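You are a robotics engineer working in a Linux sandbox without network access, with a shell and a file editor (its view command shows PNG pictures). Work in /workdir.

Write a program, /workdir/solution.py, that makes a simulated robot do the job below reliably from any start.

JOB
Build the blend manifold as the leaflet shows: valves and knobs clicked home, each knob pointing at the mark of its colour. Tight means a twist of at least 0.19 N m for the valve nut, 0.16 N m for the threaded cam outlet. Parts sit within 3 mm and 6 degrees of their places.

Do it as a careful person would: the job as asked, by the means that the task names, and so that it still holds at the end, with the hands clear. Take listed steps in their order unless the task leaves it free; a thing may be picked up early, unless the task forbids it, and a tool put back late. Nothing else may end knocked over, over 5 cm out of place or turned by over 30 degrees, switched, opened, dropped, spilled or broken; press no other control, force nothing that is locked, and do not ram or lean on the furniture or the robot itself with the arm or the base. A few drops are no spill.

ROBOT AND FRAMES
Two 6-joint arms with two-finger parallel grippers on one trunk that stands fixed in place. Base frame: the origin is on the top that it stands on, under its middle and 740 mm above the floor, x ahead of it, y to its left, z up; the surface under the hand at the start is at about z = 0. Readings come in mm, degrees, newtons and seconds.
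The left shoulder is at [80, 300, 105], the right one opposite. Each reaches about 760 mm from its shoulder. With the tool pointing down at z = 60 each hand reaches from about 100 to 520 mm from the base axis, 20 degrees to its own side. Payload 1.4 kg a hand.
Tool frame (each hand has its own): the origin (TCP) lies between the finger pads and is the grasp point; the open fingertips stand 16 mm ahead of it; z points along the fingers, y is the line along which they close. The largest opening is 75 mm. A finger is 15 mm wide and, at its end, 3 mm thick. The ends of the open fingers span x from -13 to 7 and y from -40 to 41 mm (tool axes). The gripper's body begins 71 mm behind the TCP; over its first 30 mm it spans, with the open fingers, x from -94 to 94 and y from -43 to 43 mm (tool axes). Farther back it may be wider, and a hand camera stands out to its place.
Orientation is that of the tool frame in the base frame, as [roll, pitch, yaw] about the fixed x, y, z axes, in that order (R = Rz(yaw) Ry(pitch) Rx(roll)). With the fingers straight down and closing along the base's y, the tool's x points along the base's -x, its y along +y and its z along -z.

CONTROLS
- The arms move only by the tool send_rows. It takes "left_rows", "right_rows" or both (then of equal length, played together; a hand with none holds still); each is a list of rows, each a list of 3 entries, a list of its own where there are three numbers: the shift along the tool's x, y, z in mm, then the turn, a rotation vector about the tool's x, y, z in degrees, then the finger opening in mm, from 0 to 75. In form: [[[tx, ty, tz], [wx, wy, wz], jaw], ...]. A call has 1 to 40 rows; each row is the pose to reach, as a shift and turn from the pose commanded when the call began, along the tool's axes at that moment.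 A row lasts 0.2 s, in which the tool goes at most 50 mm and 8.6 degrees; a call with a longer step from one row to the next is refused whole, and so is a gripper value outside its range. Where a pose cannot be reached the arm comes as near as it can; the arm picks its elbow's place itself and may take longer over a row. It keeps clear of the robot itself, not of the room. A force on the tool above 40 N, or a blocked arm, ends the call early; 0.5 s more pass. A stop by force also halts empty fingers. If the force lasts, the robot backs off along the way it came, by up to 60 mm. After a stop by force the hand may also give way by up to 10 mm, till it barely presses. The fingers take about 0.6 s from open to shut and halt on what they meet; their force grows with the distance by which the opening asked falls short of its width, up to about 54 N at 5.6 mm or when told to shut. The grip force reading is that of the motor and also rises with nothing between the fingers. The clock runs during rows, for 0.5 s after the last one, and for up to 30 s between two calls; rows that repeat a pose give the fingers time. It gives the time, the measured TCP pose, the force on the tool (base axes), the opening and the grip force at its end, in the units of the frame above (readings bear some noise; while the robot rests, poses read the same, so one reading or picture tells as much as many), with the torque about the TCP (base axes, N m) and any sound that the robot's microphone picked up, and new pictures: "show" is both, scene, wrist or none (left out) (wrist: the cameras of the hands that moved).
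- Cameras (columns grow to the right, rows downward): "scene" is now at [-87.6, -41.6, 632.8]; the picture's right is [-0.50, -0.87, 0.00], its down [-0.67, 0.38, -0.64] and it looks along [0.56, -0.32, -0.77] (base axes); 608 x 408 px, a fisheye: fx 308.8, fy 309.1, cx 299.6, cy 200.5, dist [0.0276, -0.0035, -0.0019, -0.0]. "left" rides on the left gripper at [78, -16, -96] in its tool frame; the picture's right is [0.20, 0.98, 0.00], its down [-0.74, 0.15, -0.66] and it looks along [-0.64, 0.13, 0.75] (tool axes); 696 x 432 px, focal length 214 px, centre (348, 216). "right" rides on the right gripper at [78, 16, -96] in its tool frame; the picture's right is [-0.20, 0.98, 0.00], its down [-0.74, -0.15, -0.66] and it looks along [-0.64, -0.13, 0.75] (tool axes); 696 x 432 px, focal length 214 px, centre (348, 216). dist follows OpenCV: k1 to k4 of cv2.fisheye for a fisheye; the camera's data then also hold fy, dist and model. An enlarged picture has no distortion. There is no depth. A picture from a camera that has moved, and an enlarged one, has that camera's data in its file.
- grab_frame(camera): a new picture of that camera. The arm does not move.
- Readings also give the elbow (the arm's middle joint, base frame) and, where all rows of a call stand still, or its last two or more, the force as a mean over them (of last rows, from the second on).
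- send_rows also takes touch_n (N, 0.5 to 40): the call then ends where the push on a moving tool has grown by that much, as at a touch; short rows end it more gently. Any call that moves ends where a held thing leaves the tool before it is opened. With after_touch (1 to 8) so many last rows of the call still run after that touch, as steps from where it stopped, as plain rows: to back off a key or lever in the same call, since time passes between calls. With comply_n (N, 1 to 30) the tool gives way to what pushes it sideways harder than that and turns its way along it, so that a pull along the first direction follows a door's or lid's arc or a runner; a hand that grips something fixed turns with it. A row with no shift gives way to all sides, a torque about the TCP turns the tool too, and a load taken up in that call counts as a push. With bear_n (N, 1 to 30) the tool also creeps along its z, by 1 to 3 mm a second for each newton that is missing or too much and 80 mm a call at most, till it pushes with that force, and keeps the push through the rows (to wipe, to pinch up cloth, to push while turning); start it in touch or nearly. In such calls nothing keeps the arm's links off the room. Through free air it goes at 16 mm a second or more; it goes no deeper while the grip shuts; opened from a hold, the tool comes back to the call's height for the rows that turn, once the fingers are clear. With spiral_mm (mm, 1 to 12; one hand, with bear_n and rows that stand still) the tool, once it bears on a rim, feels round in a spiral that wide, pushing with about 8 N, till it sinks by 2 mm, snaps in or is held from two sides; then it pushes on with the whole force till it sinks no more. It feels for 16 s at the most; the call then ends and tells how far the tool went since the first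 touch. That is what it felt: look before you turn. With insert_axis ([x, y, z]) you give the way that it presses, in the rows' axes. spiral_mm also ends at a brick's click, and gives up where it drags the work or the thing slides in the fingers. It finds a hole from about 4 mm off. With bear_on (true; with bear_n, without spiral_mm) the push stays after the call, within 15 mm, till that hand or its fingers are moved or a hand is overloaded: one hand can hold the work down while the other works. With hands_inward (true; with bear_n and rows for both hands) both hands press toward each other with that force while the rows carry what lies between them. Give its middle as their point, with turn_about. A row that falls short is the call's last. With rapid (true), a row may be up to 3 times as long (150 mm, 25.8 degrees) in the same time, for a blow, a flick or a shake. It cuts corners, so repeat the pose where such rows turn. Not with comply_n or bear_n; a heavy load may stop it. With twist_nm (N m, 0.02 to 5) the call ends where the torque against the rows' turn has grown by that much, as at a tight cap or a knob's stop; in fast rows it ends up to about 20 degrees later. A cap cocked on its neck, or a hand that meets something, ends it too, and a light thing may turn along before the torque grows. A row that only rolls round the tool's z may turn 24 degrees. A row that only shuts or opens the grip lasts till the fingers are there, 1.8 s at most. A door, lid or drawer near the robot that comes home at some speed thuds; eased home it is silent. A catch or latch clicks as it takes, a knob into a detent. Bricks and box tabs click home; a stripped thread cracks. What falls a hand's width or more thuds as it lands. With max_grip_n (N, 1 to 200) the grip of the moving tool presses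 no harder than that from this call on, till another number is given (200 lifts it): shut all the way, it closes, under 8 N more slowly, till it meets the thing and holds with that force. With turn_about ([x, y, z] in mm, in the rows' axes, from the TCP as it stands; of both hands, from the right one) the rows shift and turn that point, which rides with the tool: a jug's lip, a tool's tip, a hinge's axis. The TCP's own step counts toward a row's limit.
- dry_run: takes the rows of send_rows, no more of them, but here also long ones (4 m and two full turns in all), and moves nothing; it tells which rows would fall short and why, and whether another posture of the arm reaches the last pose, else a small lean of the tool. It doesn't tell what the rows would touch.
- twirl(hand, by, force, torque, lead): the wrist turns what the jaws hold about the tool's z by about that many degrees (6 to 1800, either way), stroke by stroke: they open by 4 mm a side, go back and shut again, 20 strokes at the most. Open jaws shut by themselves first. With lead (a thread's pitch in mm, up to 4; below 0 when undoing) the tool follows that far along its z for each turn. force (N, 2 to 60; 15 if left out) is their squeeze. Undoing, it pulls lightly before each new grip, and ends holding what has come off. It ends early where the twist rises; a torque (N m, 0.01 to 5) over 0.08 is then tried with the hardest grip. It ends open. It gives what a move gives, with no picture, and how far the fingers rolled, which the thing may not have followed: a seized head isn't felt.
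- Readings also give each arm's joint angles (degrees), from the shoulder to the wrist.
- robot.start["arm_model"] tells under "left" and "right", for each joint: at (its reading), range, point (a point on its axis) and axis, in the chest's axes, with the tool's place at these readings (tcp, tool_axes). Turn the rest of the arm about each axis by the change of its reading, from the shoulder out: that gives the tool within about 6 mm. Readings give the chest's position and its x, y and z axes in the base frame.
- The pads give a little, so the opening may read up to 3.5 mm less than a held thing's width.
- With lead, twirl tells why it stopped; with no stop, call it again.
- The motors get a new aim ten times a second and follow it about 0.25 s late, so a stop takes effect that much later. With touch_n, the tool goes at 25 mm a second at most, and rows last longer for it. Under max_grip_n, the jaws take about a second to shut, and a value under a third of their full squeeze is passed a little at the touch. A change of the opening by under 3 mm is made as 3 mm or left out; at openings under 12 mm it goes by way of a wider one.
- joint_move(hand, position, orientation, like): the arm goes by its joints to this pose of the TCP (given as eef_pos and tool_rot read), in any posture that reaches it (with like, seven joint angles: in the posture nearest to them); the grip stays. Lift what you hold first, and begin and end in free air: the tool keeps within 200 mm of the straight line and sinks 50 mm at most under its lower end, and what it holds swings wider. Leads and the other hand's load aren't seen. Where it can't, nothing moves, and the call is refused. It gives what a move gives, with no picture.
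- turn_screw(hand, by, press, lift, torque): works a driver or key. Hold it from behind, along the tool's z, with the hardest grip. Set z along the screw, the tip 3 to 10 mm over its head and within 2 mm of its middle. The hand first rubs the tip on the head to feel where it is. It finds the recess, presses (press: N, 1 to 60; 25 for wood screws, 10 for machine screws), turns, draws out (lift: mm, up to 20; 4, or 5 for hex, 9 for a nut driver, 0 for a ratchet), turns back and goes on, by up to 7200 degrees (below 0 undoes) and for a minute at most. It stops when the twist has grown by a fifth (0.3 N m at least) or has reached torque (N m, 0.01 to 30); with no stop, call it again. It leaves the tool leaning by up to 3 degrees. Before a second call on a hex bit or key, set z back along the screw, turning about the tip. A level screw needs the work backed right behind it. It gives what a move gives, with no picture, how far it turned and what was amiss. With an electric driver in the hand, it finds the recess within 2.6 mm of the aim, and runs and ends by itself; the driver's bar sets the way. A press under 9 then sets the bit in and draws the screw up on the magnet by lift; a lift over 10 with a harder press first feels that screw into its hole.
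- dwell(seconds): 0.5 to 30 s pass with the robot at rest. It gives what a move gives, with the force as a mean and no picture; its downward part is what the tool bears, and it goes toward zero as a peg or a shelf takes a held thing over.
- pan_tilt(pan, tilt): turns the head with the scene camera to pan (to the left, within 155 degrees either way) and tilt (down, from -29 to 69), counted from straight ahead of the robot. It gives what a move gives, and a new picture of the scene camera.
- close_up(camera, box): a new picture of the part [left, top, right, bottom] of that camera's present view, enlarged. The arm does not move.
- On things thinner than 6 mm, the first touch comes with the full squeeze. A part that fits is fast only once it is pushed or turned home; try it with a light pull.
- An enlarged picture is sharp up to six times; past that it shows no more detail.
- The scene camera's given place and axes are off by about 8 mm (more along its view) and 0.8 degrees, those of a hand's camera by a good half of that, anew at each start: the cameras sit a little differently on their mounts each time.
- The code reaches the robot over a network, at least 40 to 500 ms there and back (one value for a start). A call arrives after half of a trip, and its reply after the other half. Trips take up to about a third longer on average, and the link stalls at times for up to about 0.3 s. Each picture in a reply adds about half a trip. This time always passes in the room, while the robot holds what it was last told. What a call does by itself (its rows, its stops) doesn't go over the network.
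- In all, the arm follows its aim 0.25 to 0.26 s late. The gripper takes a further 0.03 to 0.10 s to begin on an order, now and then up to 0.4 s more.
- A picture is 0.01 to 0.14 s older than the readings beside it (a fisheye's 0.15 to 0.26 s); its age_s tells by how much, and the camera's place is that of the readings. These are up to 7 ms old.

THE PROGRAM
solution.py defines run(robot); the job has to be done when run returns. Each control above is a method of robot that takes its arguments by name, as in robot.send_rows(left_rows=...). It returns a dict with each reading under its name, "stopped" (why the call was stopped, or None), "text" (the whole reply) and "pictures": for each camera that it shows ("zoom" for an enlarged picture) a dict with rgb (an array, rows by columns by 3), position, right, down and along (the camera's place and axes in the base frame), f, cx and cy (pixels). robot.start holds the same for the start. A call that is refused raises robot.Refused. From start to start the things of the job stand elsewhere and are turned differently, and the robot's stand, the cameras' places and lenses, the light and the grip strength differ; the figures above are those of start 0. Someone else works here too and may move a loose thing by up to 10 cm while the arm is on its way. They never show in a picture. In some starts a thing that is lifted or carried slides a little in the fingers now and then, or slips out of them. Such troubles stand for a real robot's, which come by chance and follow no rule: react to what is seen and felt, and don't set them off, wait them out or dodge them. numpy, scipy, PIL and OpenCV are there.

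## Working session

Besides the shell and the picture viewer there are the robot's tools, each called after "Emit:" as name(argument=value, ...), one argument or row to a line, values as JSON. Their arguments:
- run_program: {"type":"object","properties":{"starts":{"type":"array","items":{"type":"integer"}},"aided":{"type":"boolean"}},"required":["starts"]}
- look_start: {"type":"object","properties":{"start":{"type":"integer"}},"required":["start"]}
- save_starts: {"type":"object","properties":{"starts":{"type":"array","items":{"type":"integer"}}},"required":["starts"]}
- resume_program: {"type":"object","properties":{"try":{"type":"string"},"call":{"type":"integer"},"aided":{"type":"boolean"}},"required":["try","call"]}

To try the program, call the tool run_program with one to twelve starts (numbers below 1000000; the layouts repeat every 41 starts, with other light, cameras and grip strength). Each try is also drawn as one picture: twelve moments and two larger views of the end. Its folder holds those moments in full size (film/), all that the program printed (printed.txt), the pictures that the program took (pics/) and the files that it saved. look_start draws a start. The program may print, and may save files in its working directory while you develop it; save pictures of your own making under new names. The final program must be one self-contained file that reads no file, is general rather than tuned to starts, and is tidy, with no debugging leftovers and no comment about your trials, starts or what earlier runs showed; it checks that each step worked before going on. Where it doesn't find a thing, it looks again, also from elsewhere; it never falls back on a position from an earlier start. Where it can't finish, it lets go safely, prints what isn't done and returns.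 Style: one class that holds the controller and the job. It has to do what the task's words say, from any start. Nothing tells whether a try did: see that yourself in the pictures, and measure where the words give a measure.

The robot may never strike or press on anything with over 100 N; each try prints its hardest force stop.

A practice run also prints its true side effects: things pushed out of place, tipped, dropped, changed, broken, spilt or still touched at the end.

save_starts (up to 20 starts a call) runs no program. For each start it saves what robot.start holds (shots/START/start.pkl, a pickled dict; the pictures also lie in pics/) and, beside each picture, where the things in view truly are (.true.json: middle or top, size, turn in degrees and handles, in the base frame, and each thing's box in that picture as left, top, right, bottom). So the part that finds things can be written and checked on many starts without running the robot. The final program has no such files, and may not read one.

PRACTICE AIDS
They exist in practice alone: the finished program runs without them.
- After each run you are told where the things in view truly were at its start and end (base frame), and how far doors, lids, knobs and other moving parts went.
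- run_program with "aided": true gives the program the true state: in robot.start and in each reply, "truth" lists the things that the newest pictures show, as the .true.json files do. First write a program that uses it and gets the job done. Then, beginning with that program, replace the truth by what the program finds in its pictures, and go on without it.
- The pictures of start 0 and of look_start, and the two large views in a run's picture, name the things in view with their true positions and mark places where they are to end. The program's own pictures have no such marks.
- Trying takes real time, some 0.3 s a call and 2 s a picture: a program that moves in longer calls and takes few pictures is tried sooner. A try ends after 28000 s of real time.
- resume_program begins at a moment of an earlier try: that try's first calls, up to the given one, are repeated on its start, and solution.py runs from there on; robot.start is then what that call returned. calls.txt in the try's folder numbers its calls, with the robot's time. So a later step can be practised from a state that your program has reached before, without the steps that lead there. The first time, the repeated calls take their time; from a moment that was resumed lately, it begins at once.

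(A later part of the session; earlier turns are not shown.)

```bash
cd /workdir; ls; cat build.sh; wc -l p?.py blend.py; grep -n "def " p6.py
```

```text
D.npy
L.py
L.sh
S.py
__pycache__
a.txt
b.txt
bak10
bak11
bak12
bak5
bak6
bak7
bak8
bak9
blend.py
build.sh
cal.pkl
cal2.pkl
collect.py
dev.py
devrun.py
e1.py
e2.py
e3.py
e4.py
e5.py
e6.py
ed.py
fits
flip.py
flipviews.pkl
guard0.pkl
guard1.pkl
holds.pkl
m1.png
m2.png
mech.py
mem.txt
mont.py
p1.py
p1_old.py.txt
p2.py
p3.py
p4.py
p5.py
p6.py
parts.pkl
pics
refac.py
refac2.py
resume.txt
runs
sets.pkl
shots
show.py
showm.py
solution.py
start0
stiff.pkl
stub_job.txt
t1.py
t10.py
t11.py
t12.py
t13.py
t14.py
t15.py
t16.py
t17.py
t18.py
t19.py
t2.py
t20.py
t21.py
t22.py
t23.py
t24.py
t25.py
t26.py
t27.py
t28.py
t29.py
t3.py
t30.py
t31.py
t32.py
t33.py
t34.py
t35.py
t36.py
t37.py
t38.py
t39.py
t4.py
t40.py
t41.py
t42.py
t43.py
t44.py
t45.py
t46.py
t47.py
t48.py
t49.py
t5.py
t50.py
t51.py
t52.py
t6.py
t60.py
t61.py
t62.py
t63.py
t64.py
t65.py
t66.py
t67.py
t68.py
t69.py
t7.py
t70.py
t71.py
t72.py
t73.py
t74.py
t75.py
t76.py
t77.py
t78.py
t8.py
t80.py
t81.py
t82.py
t83.py
t84.py
t85.py
t86.py
t87.py
t88.py
t89.py
t9.py
t90.py
t91.py
t92.py
t93.py
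v1.py
var.txt
vt.py
vw.py
woods.pkl
cd /workdir; cat p[0-9].py > blend.py
   337 p1.py
   221 p2.py
   173 p3.py
   177 p4.py
   520 p5.py
   522 p6.py
  1950 blend.py
  3900 total
4:    def seat(self, y, height):
7:    def table_margin(self, points):
12:    def stages(self, obstacles, kind, all_round):
27:    def plan(self, part, y, all_round=False):
29:        def costs_at(pose, lift=LIFT):
59:    def best_grip(self, hand, kind, pose, hold, lift=LIFT, without=None):
65:    def nearest_hand(self, place):
70:    def lookouts(self):
79:    def survey(self):
84:    def candidates(self, kind):
86:        def known():
102:    def is_ball_on_plate(self, part):
106:    def inspect(self, part, hand):
128:    def find_seat(self, hand, y):
138:    def examine(self, kind, y):
169:    def shut_on(self, hand, kind, hold):
174:    def last_look(self, part, hand, others):
199:    def pick(self, part, hand, hold):
220:    def check_hold(self):
231:    def held_pose(self):
234:    def tool_for(self, goal):
238:    def let_go(self, hand, jaw):
244:    def set_down(self, stage):
257:    def lower_onto_seat(self, y, radius):
262:        def goal(height, aside=(0, 0, 0)):
278:    def insert(self, y):
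289:    def press(self, hand, heights):
305:    def drag(self, part):
335:    def bring(self, kind, y, part):
358:    def awkwardness(self, part, pose=None):
367:    def plan_stroke(self, part, y):
386:    def twist(self, hand):
389:    def screw(self, part, y):
391:        def tools(headings):
396:        def heading():
400:        def turn(headings, limit):
443:    def sits_right(self, part):
452:    def attempt(self, number):
472:    def put_away(self):
480:    def recover(self):
494:    def insist(self, step, *arguments):
507:    def build(self):
521:def run(robot):
```

```bash
cd /workdir; cat p6.py
```

```text
    # ------------------------------------------------------------ planning

    def seat(self, y, height):
        return self.manifold @ posed((0, y, height), 180)

    def table_margin(self, points):
        """How far points lie inside the table's edge."""
        edges = ConvexHull(self.table.points[:, :2]).equations
        return -(points[..., :2] @ edges[:, :2].T + edges[:, 2]).max(-1)

    def stages(self, obstacles, kind, all_round):
        """Some poses in which a part could be set down on a free spot of the table."""
        points = plan_points()[::5, ::5].reshape(-1, 3)
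        room = np.minimum(room_aside(obstacles, points), self.table_margin(points) - 50)
        reaches = np.array([np.linalg.norm((points - hand.base[:3, 3])[:, :2], axis=1) for hand in self.hands])
        spots = []
        for reach in (reaches.max(0), *reaches, reaches.max(0), *reaches, reaches.max(0)):
            merits = room.clip(0, 100) - (abs(reach - 330) - 80).clip(0) + self.random.uniform(0, 15, len(room))
            merits[(room < 40) | (points[:, 0] < 110)] -= 1000
            spots.append(points[np.argmax(merits)])
            room = np.minimum(room, np.linalg.norm(points - spots[-1], axis=1) / 2 + 25)
        rests = RESTS[kind] + TIPPED.get(kind, ()) if all_round else STAGING_RESTS.get(kind, RESTS[kind])
        return [pose for spot in spots for tilt, height, *spin in rests
                for pose in resting_poses(kind, spot + height * UP, tilt, *spin)[::3]]

    def plan(self, part, y, all_round=False):
        """The first move of the best way to a seat: hand, hold and goal. The way may have stops for new holds."""
        def costs_at(pose, lift=LIFT):
            return np.concatenate([grips_at(obstacles, hand, kind, pose, holds, lift).costs for hand in self.hands])

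        kind, obstacles, all_round = part.kind, self.obstacles(without=part), all_round or is_tumbled(part)
        holds, drawbacks = holds_of(kind, all_round)
        drawbacks = np.tile(drawbacks, 2) + self.doubt(2 * len(holds))
        heights, switching = HEIGHTS[kind], np.repeat([hand is not self.hand for hand in self.hands], len(holds))
        first = costs_at(part.pose) + drawbacks + switching
        last = 2 * costs_at(self.seat(y, heights.low), heights.look - heights.low)
        is_unfit = (abs(lean_of(holds)) > PRESSING_LEAN.get(kind, 180)) | (width_of(kind, holds) > WIDTHS[kind])
        last[np.tile(is_unfit, 2)] = np.inf
        if not np.isfinite(last.min()):
            raise Setback(f"there is no room to fit the {kind}")
        routes = [(first + last, None)]
        if first.min() + last.min() + STOP_COST < routes[0][0].min():
            stages = self.stages(obstacles, kind, all_round)
            placing = np.array([costs_at(stage) for stage in stages])
            picking = np.array([costs_at(landed(kind, stage)) for stage in stages]) if all_round else placing
            picking = picking + drawbacks + STOP_COST
            onward = (picking + last).min(1)
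            for _ in range(2):
                onward = np.minimum(onward, (picking + (placing + onward[:, None]).min(0)).min(1))
            routes += [(first + costs + rest + distance(stage[:3, 3], part.pose[:3, 3]) / 400, stage)
                       for stage, costs, rest in zip(stages, placing, onward)]
        costs, stage = min(routes, key=lambda route: route[0].min())
        best = np.argmin(costs)
        if not np.isfinite(costs[best]):
            return None if all_round else self.plan(part, y, True)
        return Record(hand=self.hands[best // len(holds)], hold=holds[best % len(holds)], stage=stage, cost=costs[best])

    def best_grip(self, hand, kind, pose, hold, lift=LIFT, without=None):
        grips = grips_at(self.obstacles(without), hand, kind, pose, hold[None], lift)
        if not np.isfinite(grips.costs[0]):
            raise Setback(f"there is no room to hold the {kind} that way")
        return grips.tools[0], grips.jaws[0]

    def nearest_hand(self, place):
        return min(self.hands, key=lambda hand: max(distance(place, hand.base[:3, 3]), 480) + (hand is not self.hand))

    # ------------------------------------------------------------ finding parts

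    def lookouts(self):
        """Places for the hands' cameras to search: first those that the scene camera cannot see."""
        places = [carried(self.manifold, (100, y, 0)) for y in (100, -100)]
        places += [carried(self.leaflet, (-15, y, 0)) for y in (-210, -70, 70, 210)]
        places += [carried(self.manifold, (0, y, BLOCK_TOP)) for y in (-70, 70)]
        places += [(x, y * side, 0) for side in (-1, 1) for x, y in ((120, 430), (190, 330), (60, 90))]
        places += [(x, y * side, 0) for side in (-1, 1) for x, y in ((200, 120), (420, 150), (450, 450), (250, 650))]
        return np.array(places + [carried(self.manifold, (-110, 0, 0))], float)

    def survey(self):
        self.park(self.hand)
        for place in SURVEY:
            self.observe(self.look_from_head(place))

    def candidates(self, kind):
        """The loose parts of a kind; if none is known, it looks again from the head and then with the hands."""
        def known():
            return [part for part in self.loose if part.kind == kind]

        if not known():
            self.survey()
        for place in self.lookouts():
            if known():
                break
            hand = self.nearest_hand(place)
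            with suppress(Setback):
                self.go_and_look(hand, place, 15, 250)
                self.observe(self.look(hand))
        if not known():
            raise Setback(f"no {kind} is to be seen")
        return known()

    def is_ball_on_plate(self, part):
        is_over_plate = depth_in_plate(self.manifold, part.pose[:3, 3] * (1, 1, 0)) > -4
        return part.kind == "ball" and is_over_plate and part.pose[2, 3] < BLOCK_TOP

    def inspect(self, part, hand):
        """Measures a part from close by, and takes note of what lies round it; None if it is gone."""
        place = part.pose[:3, 3]
        self.go_and_look(hand, place, 45 if is_tumbled(part) else 20)
        self.observe(self.look(hand))
        nearest = min(self.loose, key=lambda other: distance(other.pose[:3, 3], place), default=None)
        if nearest is not None and distance(nearest.pose[:3, 3], place) < 18:
            place = nearest.pose[:3, 3]
            self.loose = [other for other in self.loose if other is not nearest]
        view = self.zoom(hand, place[None], 48)
        kinds = [kind for kind in self.kinds_left() if COLOUR_OF[kind] == COLOUR_OF[part.kind]]
        hidden, pixel = self.clutter(view) | self.covered(view, self.loose), project(view, place)
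        if self.is_ball_on_plate(part):
            found = ball_on_plate(view, self.manifold, 0.72)
        else:
            found = match_part(view, hidden, kinds, self.fallen, pixel, self.level_at(view, pixel), 16)
        if part.kind == "valve" and (found is None or found.seen < 0.8):
            found = self.valve_at_plate(view) or found
        if found is not None:
            self.loose.append(found)
        return found if found is not None and found.kind == part.kind else None

    def find_seat(self, hand, y):
        """A view of a seat, and the manifold's pose as the hand now reckons it."""
        seat = self.seat(y, BLOCK_TOP)
        view = self.zoom(hand, carried(seat, circle(80, 0)), 0)
        parts = self.seated + [part for part in self.loose if part.pose[2, 3] > BLOCK_TOP]
        bosses = silhouette(view, BOSSES, self.manifold, 1) & ~silhouette(view, BORE_MOUTHS, self.manifold, 3)
        fit = fit_edges(view, self.covered(view, parts) | bosses, MANIFOLD, self.manifold,
                        (1.5, 1.5, 1, 0.3, 0.3, 0.4), 4, False, seat[:3, 3])
        return view, fit.pose if fit.support > 0.45 else self.manifold

    def examine(self, kind, y):
        """The part of this kind that is seen on a seat; None if there is none."""
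        heights = HEIGHTS[kind]
        place = self.seat(y, max(heights.home, BOSS_TOP))[:3, 3]
        hand = self.nearest_hand(place)
        self.go_and_look(hand, place, 0 if kind == "ball" else 38 if kind in COLOURS else 50)
        view, manifold = self.find_seat(hand, y)
        view = seen_from(self.zoom(hand, place[None], 40), manifold)
        if kind == "ball":
            top = np.all([silhouette(view, [lathe("any", disc)], frame((0, y, 0)), 0)
                          for disc in ((4.5, heights.home + 6), (8.5, BOSS_TOP))], axis=0) & ~view.hidden
            if top.sum() < 30:
                raise Setback("the camera does not see into the bore")
            rim = silhouette(view, BLOCK_FACE, np.eye(4), 0) & (view.maps["grey"] > 0.6)
            ratio = np.median(view.rgb[top]) / np.median(view.rgb[rim])
            return Record(kind=kind, pose=self.seat(y, heights.home)) if ratio > 0.2 else None
        model = PARTS[kind]
        model = shape(model.solids[1:], model.prints[:1]) if kind in ("valve", "outlet") else model
        turns = np.arange(0, 360, 10) if kind in COLOURS else [180]
        fits = []
        for height in sorted({heights.home, heights.set_on, heights.set_on + 6}):
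            match = slide_match(view, view.hidden, model, posed((0, y, height), turns), 1.25, 2)
            if match.likeness > 0.55:
                match.pose[:3, 3], wobble = (0, y, height), 1 if height == heights.home else 5
                fits.append(fit_edges(view, view.hidden, model, match.pose, (0.5, 0.5, 4, wobble, wobble, 8),
                                      pivot=np.array([0, y, min(height, BOSS_TOP) if kind == "valve" else height])))
        best = max(fits, key=lambda fit: fit.support, default=Record(support=0))
        return Record(kind=kind, pose=self.manifold @ best.pose, seen=1) if best.support > 0.4 else None

    # ------------------------------------------------------------ picking and placing

    def shut_on(self, hand, kind, hold):
        self.set_jaw(hand, 0, max_grip_n=20 if kind == "ball" else 200)
        if not self.is_holding(hand, kind, hold):
            raise Setback(f"the fingers did not shut on the {kind}")

    def last_look(self, part, hand, others):
        """How far a part lies from its known place, as the hand over it sees it; zero if the view is blocked."""
        model = PARTS[part.kind]
        view = self.zoom(hand, carried(part.pose, model.points), 15)
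        if self.is_ball_on_plate(part):
            found = ball_on_plate(view, self.manifold, 0.6)
        else:
            view.maps["white"] = np.maximum(view.maps["white"], view.maps["black"])  # the hand casts a shadow
            blocked = self.covered(view, others)
            hidden = blocked | self.manifold_sides(view) & (part.pose[2, 3] < BLOCK_TOP)
            hidden |= silhouette(view, LEAFLET.solids, self.leaflet, 4)
            match = slide_match(view, hidden, model, part.pose[None], 1.25, 14)
            sight, shift = (match.pose - view.camera)[:3, 3], (match.pose - part.pose)[:3, 3]
            shift -= sight * (shift @ sight) / (sight @ sight) * (1 - sight[2] ** 2 / (sight @ sight)) ** 2
            wobble = 4 if part.pose[2, 3] > BOSS_TOP else 0.5
            fits = [fit_edges(view, mask, model, pose, (2.5, 2.5, 2.5, wobble, wobble, 2))
                    for mask, pose in ((hidden, shifted(part.pose, shift)), (blocked, part.pose))]
            found = max((fit for fit in fits if fit.support > 0.4), key=lambda fit: fit.hits, default=None)
        if found is not None and distance(found.pose[:3, 3], part.pose[:3, 3]) < 10:
            return (found.pose - part.pose)[:3, 3]
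        beam = np.linspace(part.pose[:3, 3], view.camera[:3, 3], 40)[5:]
        if room_aside(self.obstacles(without=part), beam).min() > 2:
            raise Setback(f"the {part.kind} is no longer where it was")
        return np.zeros(3)

    def pick(self, part, hand, hold):
        """Shuts the hand on a part, after a last look at it, and lifts it. A posture in which that fails is noted."""
        kind = part.kind
        tool, jaw = self.best_grip(hand, kind, part.pose, hold, without=part)
        self.take_turn(hand)
        hand.jaw = jaw
        hand.mishaps.append(joints_for(hand, tool))
        self.travel(hand, joints_for(hand, backed_off(tool, LIFT)))
        others = [other for other in self.loose if other is not part]
        tool = shifted(tool, self.last_look(part, hand, others))
        self.settle(hand, backed_off(tool, 16))
        self.approach(hand, tool)
        if distance(tool[:3, 3], self.tool(hand)[:3, 3]) > 5:
            raise Setback(f"the fingers met something on the way to the {kind}")
        hold = shifted(hold, (0, 0, (tool - self.tool(hand))[:3, 3] @ tool[:3, 2]))
        self.shut_on(hand, kind, hold)
        self.loose, self.held = others, Record(kind=kind, hand=hand, hold=hold)
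        self.rise(hand)
        hand.mishaps.pop()
        self.check_hold()

    def check_hold(self):
        """Measures how the part lies in the fingers."""
        kind, hand, hold = self.held.kind, self.held.hand, self.held.hold
        view = self.zoom(hand, carried(self.tool(hand) @ hold, PART_POINTS[kind]), 12)
        axes = turned("y", np.degrees(np.arctan2(hold[0, 2], hold[2, 2])))
        turns = {"ball": (0.01, 0.01, 0.01), "valve": (4, 6, 0.01)}.get(kind, (0.7, 6, 6 if kind in COLOURS else 0.01))
        fit = fit_edges(seen_from(view, self.tool(hand) @ axes), view.hidden, PARTS[kind], inverse(axes) @ hold,
                        (1.5, 0.7, 1.5, *turns), 4)
        if fit.support > 0.4:
            self.held.hold = axes @ fit.pose

    def held_pose(self):
        return self.tool(self.held.hand) @ self.held.hold

    def tool_for(self, goal):
        """The nearest tool pose that has the held part at the goal."""
        return lined_up(self.held.kind, self.held_pose(), goal) @ inverse(self.held.hold)

    def let_go(self, hand, jaw):
        self.ease(hand)
        self.held = None
        self.set_jaw(hand, jaw)
        self.rise(hand)

    def set_down(self, stage):
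        kind, hand = self.held.kind, self.held.hand
        tool, jaw = self.best_grip(hand, kind, stage, self.held.hold)
        self.travel(hand, joints_for(hand, backed_off(tool, LIFT)))
        self.check_hold()
        self.glide(hand, self.tool_for(shifted(stage, 12 * UP)))
        self.approach(hand, self.tool_for(shifted(stage, -5 * UP)))
        if self.held_pose()[2, 3] > stage[2, 3] + 7:
            raise Setback(f"something is in the way of the {kind}")
        self.loose.append(Record(kind=kind, pose=landed(kind, stage), seen=1))
        self.let_go(hand, jaw)
        return self.loose[-1]

    def lower_onto_seat(self, y, radius):
        """Lowers the held part onto its seat, till it clicks if it is one that does.

        If it meets the rim, it is tried again on a circle round the spot.
        """
        def goal(height, aside=(0, 0, 0)):
            return self.tool_for(manifold @ posed(np.add(aside, (0, y, height)), 180))

        kind, hand, heights = self.held.kind, self.held.hand, HEIGHTS[self.held.kind]
        self.check_hold()
        manifold = self.find_seat(hand, y)[1]
        self.settle(hand, goal(heights.clear))
        for aside in (np.zeros(3), *circle(radius, 0, count=6)[[0, 3, 1, 4, 2, 5]]):
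            self.settle(hand, goal(heights.near, aside), 0.6)
            self.approach(hand, goal(heights.set_on - 3 * (kind != "ball"), aside))
            is_down = (inverse(manifold) @ self.held_pose())[2, 3] < heights.set_on + 3.5
            if is_down and (kind not in CLICKING or self.press(hand, heights)):
                return True
        self.glide(hand, goal(heights.look))
        return False

    def insert(self, y):
        """Carries the held part to its seat, fits it and lets go."""
        kind, hand, heights = self.held.kind, self.held.hand, HEIGHTS[self.held.kind]
        tool, jaw = self.best_grip(hand, kind, self.seat(y, heights.low), self.held.hold, heights.look - heights.low)
        self.travel(hand, joints_for(hand, shifted(tool, (heights.look - heights.low) * UP)))
        self.clicked, self.turned = False, 0
        if not any(self.lower_onto_seat(y, radius) for radius in (1.8, 3.2)):
            raise Setback(f"the {kind} does not go onto its seat")
        self.seated.append(Record(kind=kind, pose=self.seat(y, heights.home if kind == "ball" else heights.set_on)))
        self.let_go(hand, jaw)

    def press(self, hand, heights):
        """Presses the held part down, harder if it has gone in but not home; tells whether it clicked.

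        Each soft joint is led by as much as it will yield, so that the push does not cock the part.
        """
        for force, highest in ((18, np.inf), (30, heights.home + 8)):
            rest, height = hand.aim, self.held_pose()[2, 3]
            if not self.clicked and height < highest:
                joints = joints_for(hand, rest)
                slopes = approx_fprime(joints, lambda angles: (tool_pose(hand, angles) @ self.held.hold)[2, 3], 1e-3)
                lead = tool_pose(hand, joints - YIELD * force * np.degrees(slopes) / 1000)
                self.run_line(hand, shifted(lead, (heights.home - 5 - height) * UP), 1.5, touch_n=force)
                self.run_line(hand, shifted(rest, (self.held_pose()[2, 3] - height) * UP), 6)
                self.ease(hand)
        return self.clicked

    def drag(self, part):
        """Draws a part that cannot be taken where it lies to where it can, with the fingertips on its top."""
        obstacles, points = self.obstacles(without=part), carried(part.pose, PART_POINTS[part.kind])
        top = points[points[:, 2] > points[:, 2].max() - 2].mean(0)
        starts = [grips_at(obstacles, hand, "ball", frame(top), hold_of("ball", 0, 16)[None]) for hand in self.hands]
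        best = Record(cost=np.inf)
        for way in turned("z", np.arange(0, 360, 20))[:, :3, 0]:
            shifts = np.linspace(0, DRAG, 10)[:, None] * way
            room, moved = room_aside(obstacles, points[:, None] + shifts + 2 * UP), shifted(part.pose, shifts[-1])
            overlap = (room < 0).mean(0)
            if overlap.max() > overlap[0] + 0.05 or self.table_margin(moved[:3, 3]) < 45:
                continue
            cost = self.awkwardness(part, moved) + 20 * overlap.sum() - min(room[:, -1].min(), 25) / 10
            for hand, start in zip(self.hands, starts):
                joints = joints_for(hand, np.array([shifted(start.tools[0], shift) for shift in shifts]))
                if (cost + start.costs[0] < best.cost and joint_room(joints).min() > 2
                        and room_for(obstacles, hand, joints, 8).min() > -1):
                    best = Record(cost=cost + start.costs[0], hand=hand, tool=start.tools[0], shift=shifts[-1])
        if not np.isfinite(best.cost):
            raise Setback(f"there is no way to take the {part.kind} to its seat")
        hand = best.hand
        self.take_turn(hand)
        hand.jaw = 8
        self.travel(hand, joints_for(hand, backed_off(best.tool, LIFT)))
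        self.settle(hand, backed_off(best.tool, 10))
        self.approach(hand, shifted(best.tool, -8 * UP))
        self.shift(hand, best.shift, 3, bear_n=4)
        self.rise(hand)
        part.pose = shifted(part.pose, best.shift)

    def bring(self, kind, y, part):
        """Brings this part, or else one of its kind, to a seat; it is set down on the way where it needs a new hold."""
        is_measured = part is not None
        if self.setbacks % 2 and not is_measured:
            self.survey()
        for _ in range(12):
            part = part or min(self.candidates(kind),
                               key=lambda other: (other.pose[2, 3] < BLOCK_TOP, self.awkwardness(other)))
            move = self.plan(part, y)
            hand = move.hand if move else self.nearest_hand(part.pose[:3, 3])
            if not is_measured or hand is not self.hand and part.pose[2, 3] < BOSS_TOP:
                part = self.inspect(part, hand)
                is_measured = part is not None
            elif move is None:
                self.drag(part)
                is_measured = False
            else:
                self.pick(part, hand, move.hold)
                if move.stage is None:
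                    return self.insert(y)
                part, is_measured = self.set_down(move.stage), False
        raise Setback(f"the {kind} does not get to its seat")

    def awkwardness(self, part, pose=None):
        """How hard it is to take a part where it lies, or in another pose."""
        obstacles, (holds, drawbacks) = self.obstacles(without=part), holds_of(part.kind, is_tumbled(part))
        costs = [grips_at(obstacles, hand, part.kind, part.pose if pose is None else pose, holds).costs + drawbacks
                 for hand in self.hands]
        return min(np.min(costs), 20) + float(self.doubt(()))

    # ------------------------------------------------------------ screwing

    def plan_stroke(self, part, y):
        """Hand, hold and headings of the longest stroke that turns a part on its seat."""
        obstacles, headings, best = self.obstacles(without=part), np.arange(540, -180, -3), Record(merit=-np.inf)
        for hand in self.hands:
            for lean in (0, -10, 10, -20, 20, -30, 30, -40, 40):
                hold = hold_of(part.kind, lean)
                tools = self.seat(y, HEIGHTS[part.kind].home) @ turned("z", headings) @ inverse(hold)
                joints = joints_for(hand, tools)
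                free = np.minimum(joint_room(joints), joint_room(joints_for(hand, backed_off(tools, LIFT)))) > 5
                free[free] = room_for(obstacles, hand, joints[free], WIDTHS[part.kind] + 16) > 1
                stroke = max(np.split(headings, np.flatnonzero(~free)), key=len)[1:]
                merit = min(len(stroke), 51) - 1.5 * abs(lean) - 3 * (hand is not self.hand)
                if len(stroke) > 10 and merit > best.merit:
                    middle = stroke[max(len(stroke) - 51, 0) // 2:][:51]
                    best = Record(merit=merit, hand=hand, hold=hold, headings=middle)
        if not np.isfinite(best.merit):
            raise Setback(f"there is no room to turn the {part.kind}")
        return best.hand, best.hold, best.headings

    def twist(self, hand):
        return self.read(hand, "torque")[2]

    def screw(self, part, y):
        """Screws a part down stroke by stroke, until the twist shows that it is tight."""
        def tools(headings):
            sunk = np.minimum(PITCH * (self.turned + stroke[0] - headings) / 360, heights.set_on - heights.home)
            seats = shifted(posed((0, y, heights.set_on), 180 + headings), -np.multiply.outer(sunk, UP))
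            return manifold @ seats @ inverse(hold)

        def heading():
            angle = heading_of((inverse(manifold) @ self.tool(hand) @ hold)[:3, 0]) - 180
            return stroke.mean() + wrapped(angle - stroke.mean())

        def turn(headings, limit):
            """Turns through these headings; tells whether the twist reached its limit."""
            poses = shifted(tools(headings), -UP * (self.turned < 100))
            stopped = self.send(hand, self.asked(hand, poses), twist_nm=limit)
            if not self.is_holding(hand, kind, hold):
                raise Setback(f"the fingers slid off the {kind}")
            if stopped and "torque" not in stopped:
                raise Setback("a stroke was stopped: " + stopped)
            return bool(stopped)

        kind, heights, manifold = part.kind, HEIGHTS[part.kind], self.manifold
        hand, hold, stroke = self.plan_stroke(part, y)
        self.take_turn(hand)
        hand.jaw = jaw = WIDTHS[kind] + 16
        self.travel(hand, joints_for(hand, backed_off(tools(stroke[0]), LIFT)))
        manifold = self.find_seat(hand, y)[1]
        self.settle(hand, backed_off(tools(stroke[0]), 16))
        self.approach(hand, tools(stroke[0]))
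        running, strain = [0.08], 0
        while strain < 5:
            if self.turned > THREAD + OVERRUN:
                raise Setback(f"the {kind} turns without getting tight")
            self.settle(hand, tools(stroke[0]))
            self.shut_on(hand, kind, hold)
            start = heading()
            free = stroke[self.turned + start - stroke < THREAD - 100]
            if len(free) > 6 and not turn(np.r_[free[:4], free[5::2], free[-1]], 0.15):
                running.append(self.twist(hand))
            angle = heading() if len(free) < len(stroke) or heading() > stroke[-1] + 8 else stroke[-1]
            while angle > stroke[-1] and strain < 5:
                angle -= 2 if self.twist(hand) > np.median(running) + 0.07 else 6
                if turn(np.array([angle] * 2), 0.3):
                    angle, strain = heading(), strain + 3
                excess = self.twist(hand) - np.median(running)
                strain += (excess > 0.17) + 5 * (excess > 0.33)
            self.turned += start - heading()
            self.set_jaw(hand, jaw)
            if strain < 5:
                self.send(hand, self.asked(hand, tools(np.r_[np.arange(heading(), stroke[0], 7.5), stroke[0]])))
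        self.rise(hand)

    # ------------------------------------------------------------ the job

    def sits_right(self, part):
        """Whether a part on its seat is home, or ready to be screwed down."""
        heights, pose = HEIGHTS[part.kind], inverse(self.manifold) @ part.pose
        if part.kind in THREADED:
            return pose[2, 3] < heights.set_on + PLACE_TOLERANCE and self.turned < THREAD + OVERRUN
        if part.kind in COLOURS and not (self.clicked and abs(heading_of(-pose[:3, 0])) < TURN_TOLERANCE):
            return False
        return pose[2, 3] < heights.home + PLACE_TOLERANCE

    def attempt(self, number):
        """Does a step of the leaflet, from wherever an earlier attempt has left it, and checks it."""
        kind, y = STEPS[number]
        self.kind = kind
        part = self.examine(kind, y) if self.setbacks else None
        if part is None or not self.sits_right(part):
            del self.seated[number:]
            self.bring(kind, y, part)
            part = self.examine(kind, y)
            if part is None or not self.sits_right(part):
                raise Setback(f"the {kind} does not sit right")
        self.seated[number:] = [part]
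        if kind in THREADED:
            self.screw(part, y)
            part = self.examine(kind, y)
            if part is None or part.pose[2, 3] > HEIGHTS[kind].home + PLACE_TOLERANCE:
                raise Setback(f"the {kind} is not screwed home")
        self.seated[number:] = [Record(kind=kind, pose=self.seat(y, HEIGHTS[kind].home))]
        self.loose = [part for part in self.loose if part.kind in self.kinds_left()]

    def put_away(self):
        """Sets the held part down wherever that is easiest."""
        kind, hand, obstacles = self.held.kind, self.held.hand, self.obstacles()
        stages = self.stages(obstacles, kind, True)
        costs = [grips_at(obstacles, hand, kind, stage, self.held.hold[None]).costs[0] + tilt_of(stage) / 15
                 for stage in stages]
        self.set_down(stages[np.argmin(costs + self.doubt(len(costs)))])

    def recover(self):
        """Empties the hand safely and draws it back. From now on a part of the present kind may have fallen over."""
        hand = self.hand
        self.fallen.add(self.kind)
        for _ in range(3):
            if self.held and self.is_holding(**vars(self.held)):
                with suppress(Setback):
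                    self.rise(hand)
                    self.put_away()
        self.held = None
        with suppress(Setback):
            self.set_jaw(hand, hand.jaw or self.read(hand, "width") + 10)
            self.rise(hand)

    def insist(self, step, *arguments):
        """Runs a step, and runs it again after each setback or degenerate fit, up to a limit."""
        self.clicked = False
        for hand in self.hands:
            hand.mishaps = []
        for self.setbacks in range(ATTEMPTS):
            try:
                return step(*arguments)
            except (Setback, ValueError, IndexError, QhullError, cv2.error) as setback:
                print(f"Setback: {setback}.")
                self.recover()
        raise Setback("a step has failed again and again")

    def build(self):
        done = 0
        try:
            self.insist(self.prepare)
            while done < len(STEPS):
                self.insist(self.attempt, done)
                done += 1
            print("The manifold is built.")
        except Setback as setback:
            print(f"Stopped, as {setback}. Not fitted:", ", ".join(kind for kind, _ in STEPS[done:]))
        with suppress(Setback):
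            self.park(self.hand)


def run(robot):
    ManifoldBuilder(robot).build()
```

```bash
cd /workdir; grep -n "mishaps" p?.py; sed -n 1,260p p5.py
```

```text
p4.py:156:    for posture in hand.mishaps:
p5.py:20:        self.hands = [Record(name=name, side=side, root=frame(SHOULDERS[name]), jaw=75.0, mishaps=[])
p6.py:205:        hand.mishaps.append(joints_for(hand, tool))
p6.py:217:        hand.mishaps.pop()
p6.py:498:            hand.mishaps = []


# ---------------------------------------------------------------- the controller and the job

# Doubt about each camera's errors: its mount and its base (shift, turn), then its arm's joint offsets and sag.
HAND_SPREAD = [(3, 3, 6, 0.3, 0.3, 0.3), (6, 6, 2, 0.3, 0.7, 0.3), (0.7, 0.4, 0.4, 2, 2, 3), (0.05,) * 6]
HEAD_SPREAD = [(6, 6, 14, 0.7, 0.7, 0.7), (2, 2, 1, 0.2, 0.2, 0.2), (1,) * 6, (1,) * 6]
ERROR_SPREAD = np.array([HAND_SPREAD, HAND_SPREAD, HEAD_SPREAD])
SURVEY = ((190, 170), (470, 130), (190, -200), (470, -230), (150, -570), (450, -560), (700, -350))


class Setback(Exception):
    """A step went wrong in a way that a fresh look and another try may mend."""


class ManifoldBuilder:
    def __init__(self, robot):
        self.robot = robot
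        self.reading = dict(robot.start)
        self.hands = [Record(name=name, side=side, root=frame(SHOULDERS[name]), jaw=75.0, mishaps=[])
                      for name, side in SIDES.items()]
        self.head = Record(name="scene", root=np.eye(4))
        self.cameras = [*self.hands, self.head]
        for camera in self.cameras:
            camera.lens = robot.start["pictures"][camera.name]
            camera.palette = palette_of(camera.lens)
            camera.base, camera.errors = camera.root, np.zeros(ERROR_SPREAD.shape[1:])
        for hand in self.hands:
            hand.aim = tool_pose(hand, self.read_joints(hand))
            hand.mount = inverse(hand.aim) @ given_camera(hand.lens)
        self.sightings = []
        self.manifold = self.board = self.leaflet = self.table = None
        self.loose, self.seated, self.fallen = [], [], set()
        self.held = self.kind = None
        self.hand = self.hands[1]
        self.clicked, self.turned = False, 0
        self.setbacks = 0
        self.random = np.random.default_rng(0)

    # ------------------------------------------------------------ readings

    def call(self, control, **arguments):
        try:
            reply = getattr(self.robot, control)(**arguments)
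        except self.robot.Refused as refusal:
            raise Setback(f"{control} was refused: {refusal}") from refusal
        self.reading.update(reply)
        self.clicked |= any(line.startswith("heard") and ("snap" in line or "click" in line)
                            for line in reply["text"].splitlines())
        return reply

    def read(self, hand, name):
        return self.reading[f"{hand.name}_{name}"]

    def read_joints(self, hand):
        return np.delete(self.read(hand, "joint angles"), 2)

    def true_joints(self, hand, joints):
        torque = weight_torque(hand, joints)
        return joints + hand.errors[2] + (SAG + hand.errors[3]) * torque + PLAY * np.tanh(torque / 0.1)

    def joints_to_ask(self, hand, joints):
        return 2 * joints - self.true_joints(hand, joints)

    def joints(self, hand):
        return self.true_joints(hand, self.read_joints(hand))

    def tool(self, hand):
        return tool_pose(hand, self.joints(hand))

    def push(self, hand):
        """How hard the tool presses down."""
        return self.read(hand, "contact_force")[2]

    def is_holding(self, hand, kind, hold):
        return WIDTHS[kind] - 4.5 < self.read(hand, "width") < width_of(kind, hold) + 0.3

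    # ------------------------------------------------------------ motion

    def send(self, hand, poses, **options):
        """Runs the tool through poses as the motors count them; tells why it stopped early, if it did."""
        while len(poses):
            rows = offset(inverse(hand.aim) @ np.array(poses[:40]))
            rows = rows[:np.argmax(np.r_[np.linalg.norm(rows[:, 3:], axis=1) > 165, True])]
            arguments = {hand.name + "_rows": [[row[:3].tolist(), row[3:].tolist(), float(hand.jaw)] for row in rows]}
            stopped = self.call("send_rows", **arguments, **options)["stopped"]
            hand.aim, poses = poses[len(rows) - 1], poses[len(rows):]
            reached = tool_pose(hand, self.read_joints(hand))
            if not stopped and distance(reached[:3, 3], hand.aim[:3, 3]) > 40:
                stopped = "the arm fell short"
            if stopped or "bear_n" in options:
                hand.aim = reached
            elif not len(poses) and abs(self.push(hand)) < 4:
                lag = offset(inverse(hand.aim) @ reached).reshape(2, 3)
                excess = np.clip(1 - np.array([1.2, 0.6]) / (np.linalg.norm(lag, axis=1) + 1e-9), 0, 1)
                hand.aim = hand.aim @ frame(*(lag * excess[:, None]))
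            if self.held and self.held.hand is hand and not self.is_holding(**vars(self.held)):
                raise Setback(f"the {self.held.kind} slipped in the fingers")
            if stopped:
                return stopped
        return None

    def run_joints(self, hand, stations):
        path = joint_path(hand, [joints_for(hand, hand.aim), *self.joints_to_ask(hand, np.array(stations))])
        stopped = self.send(hand, tool_pose(hand, np.vstack([path, path[-1]])))
        if stopped:
            raise Setback("a move was stopped: " + stopped)

    def run_line(self, hand, end, pace, **options):
        """Goes straight to a pose as the motors count it, by pace mm a row."""
        step = offset(inverse(hand.aim) @ end)
        count = int(max(np.linalg.norm(step[:3]) / pace, np.linalg.norm(step[3:]) / 4)) + 1
        shares = np.r_[np.arange(1, count + 1) / count, 1]
        return self.send(hand, [hand.aim @ frame(*(share * step).reshape(2, 3)) for share in shares], **options)

    def asked(self, hand, tools):
        """The poses to ask for so that the tool truly gets to these."""
        joints = joints_for(hand, tools)
        if np.isnan(joints).any():
            raise Setback("a pose is out of reach")
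        return tool_pose(hand, self.joints_to_ask(hand, joints))

    def glide(self, hand, tool, pace=12, **options):
        return self.run_line(hand, self.asked(hand, tool), pace, **options)

    def shift(self, hand, way, pace=12, **options):
        return self.run_line(hand, shifted(hand.aim, way), pace, **options)

    def settle(self, hand, tool, tolerance=1.5):
        """Goes to a pose in free air and takes out what friction leaves over."""
        self.glide(hand, tool)
        for _ in range(4):
            gap = tool[:3, 3] - self.tool(hand)[:3, 3]
            if np.linalg.norm(gap * (1, 1, 0.3)) < tolerance:
                break
            self.shift(hand, 0.7 * gap)
        if distance(tool[:3, 3], self.tool(hand)[:3, 3]) > 5:
            raise Setback("the hand does not get to its place")

    def approach(self, hand, tool):
        """Goes slowly toward a pose until the tool meets something. Friction can feign a touch, so it tries twice."""
        for force in (7, 12):
            if not self.glide(hand, tool, 2, touch_n=force):
                break
        self.ease(hand)

    def rise(self, hand):
        """Draws the hand straight back from its work, as far as it reaches."""
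        tools = np.array([backed_off(self.tool(hand), length) for length in (LIFT, 25, 15, 5)])
        self.glide(hand, tools[np.argmax(joint_room(joints_for(hand, tools)) > 1)])

    def ease(self, hand):
        """Rises till the tool hardly presses."""
        for _ in range(3):
            if self.push(hand) < 4:
                break
            self.shift(hand, UP * (self.push(hand) - 2) / 3)

    def set_jaw(self, hand, jaw, **options):
        hand.jaw = min(jaw, 75)
        self.send(hand, [hand.aim] * 3, **options)

    def obstacles(self, without=None):
        things = [solid.points for solid in MAST + FEET]
        things += [circle(55, 370, hand.base[:3, 3]) for hand in self.hands]
        placed = [(MANIFOLD, self.manifold)] + [(PARTS[part.kind], part.pose) for part in self.loose + self.seated
                                                if part is not without]
        if self.board is not None:
            placed.append((BOARD, self.board))
        things += [carried(pose, solid.points) for model, pose in placed for solid in model.solids]
        return obstacle_map(things, [carried(self.leaflet, LEAFLET.points), carried(self.manifold, WALL.points)])

    def travel(self, hand, goal, margin=14):
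        """Goes to these joint angles by the shortest of some ways that keeps clear of everything."""
        def detours(joints):
            tucked = np.r_[min(joints[0], INMOST_SWING), TUCKED[1:5], joints[5]]
            tool = tool_pose(hand, joints)
            escapes = joints_for(hand, np.array([shifted(tool, way) for way in (
                55 * UP, 35 * UP - 35 * tool[:3, 2], 25 * UP, -45 * tool[:3, 2])]))
            escapes = escapes[joint_room(escapes) > 2][:2]
            return [[], [joints + 0.35 * (tucked - joints)], [tucked]] + [
                [escape, *rest] for escape in escapes for rest in ([], [tucked])]

        if np.isnan(goal).any():
            raise Setback("a pose is out of reach")
        obstacles, start, best = self.obstacles(), self.joints(hand), (np.inf, None)
        for leaving in detours(start):
            for arriving in detours(goal):
                stations = [start, *leaving, *arriving[::-1], goal]
                path = np.vstack([start, joint_path(hand, stations, (9, 4))])
                room = room_for(obstacles, hand, path, hand.jaw, self.held)
                if room.min() > min(room[0], room[-1], 3) - 1.5 and len(path) + (margin - room).clip(0).sum() < best[0]:
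                    best = (len(path) + (margin - room).clip(0).sum(), stations[1:])
        if best[1] is None:
            raise Setback("there is no clear way")
        self.run_joints(hand, best[1])

    def tuck(self, hand):
        """Draws the hand up and in, and swings the arm out of the scene camera's way."""
        swing = self.joints(hand)[0]
        if abs(swing - PARKED[0]) > 10:
            self.run_joints(hand, [np.r_[swing, TUCKED[1:]], np.r_[PARKED[0], TUCKED[1:]], PARKED])

    def park(self, hand):
        if abs(self.joints(hand)[0] - PARKED[0]) > 10:
            self.travel(hand, np.r_[min(self.joints(hand)[0], INMOST_SWING), TUCKED[1:]])
            self.tuck(hand)

    def take_turn(self, hand):
        """Leaves the table to this hand."""
        self.park(self.hands[hand is self.hands[0]])
        self.hand = hand
        if abs(self.joints(hand)[0] - PARKED[0]) <= 10:
            self.run_joints(hand, [np.r_[PARKED[0], TUCKED[1:]], np.r_[-50, TUCKED[1:]]])

    # ------------------------------------------------------------ looking

    def camera_pose(self, camera, source):
        """True pose of a camera; the source is its arm's joint readings, or the scene camera's given pose."""
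        if camera is self.head:
            pose = camera.base @ source
        else:
            pose = tool_pose(camera, self.true_joints(camera, source)) @ camera.mount
        return pose @ frame(*camera.errors[0].reshape(2, 3))

    def look(self, camera, box=None):
        """A new view, with the mask of the pixels that the robot hides."""
        if box is None:
            picture = self.call("grab_frame", camera=camera.name)["pictures"][camera.name]
        else:
            picture = self.call("close_up", camera=camera.name, box=[int(side) for side in box])["pictures"]["zoom"]
        source = given_camera(picture) if camera is self.head else self.read_joints(camera)
        view = make_view(picture, self.camera_pose(camera, source), camera.palette)
        view.owner, view.source = camera, source
        view.arms = silhouette(view, MAST, np.eye(4), 14) | silhouette(view, FEET, np.eye(4), 5)
        view.fingers = np.zeros_like(view.arms)
        for hand in self.hands:
            frames, gripper = link_frames(hand, self.joints(hand)), fingers(self.read(hand, "width")) + PALM
            if hand is camera:
                view.fingers = silhouette(view, gripper, frames[-1], 1.2)
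                bodies = zip(LINK_SOLIDS[:2], frames)
            else:
                bodies = [*zip(LINK_SOLIDS, frames), (gripper + camera_solids(hand.side), frames[-1])]
            for solids, pose in bodies:
                view.arms |= silhouette(view, solids, pose, 14)
        view.hidden = view.arms | view.fingers
        if self.leaflet is not None:
            grey = silhouette(view, MANIFOLD.solids, self.manifold, 4)
            if self.board is not None:
                grey |= silhouette(view, BOARD.solids, self.board, 4)
            view.maps["black"] = np.maximum(view.maps["black"], view.maps["glossy black"].clip(0, 1) * ~grey)
        return view

    def zoom(self, hand, points, margin):
        """An enlarged view of these points and a margin in mm round them."""
        lens, size = hand.lens, np.array(hand.lens["rgb"].shape[1::-1])
        local = carried(inverse(self.camera_pose(hand, self.read_joints(hand))), points)
        pixels = pixels_of(Record(f=lens["f"], middle=np.array([lens["cx"], lens["cy"]])), local).clip(0, size)
        span = np.ptp(pixels, axis=0) + 2 * margin * lens["f"] / max(local[:, 2].mean(), 50)
        half = size * np.clip((span / size).max(), 1 / 6, 1) / 2
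```

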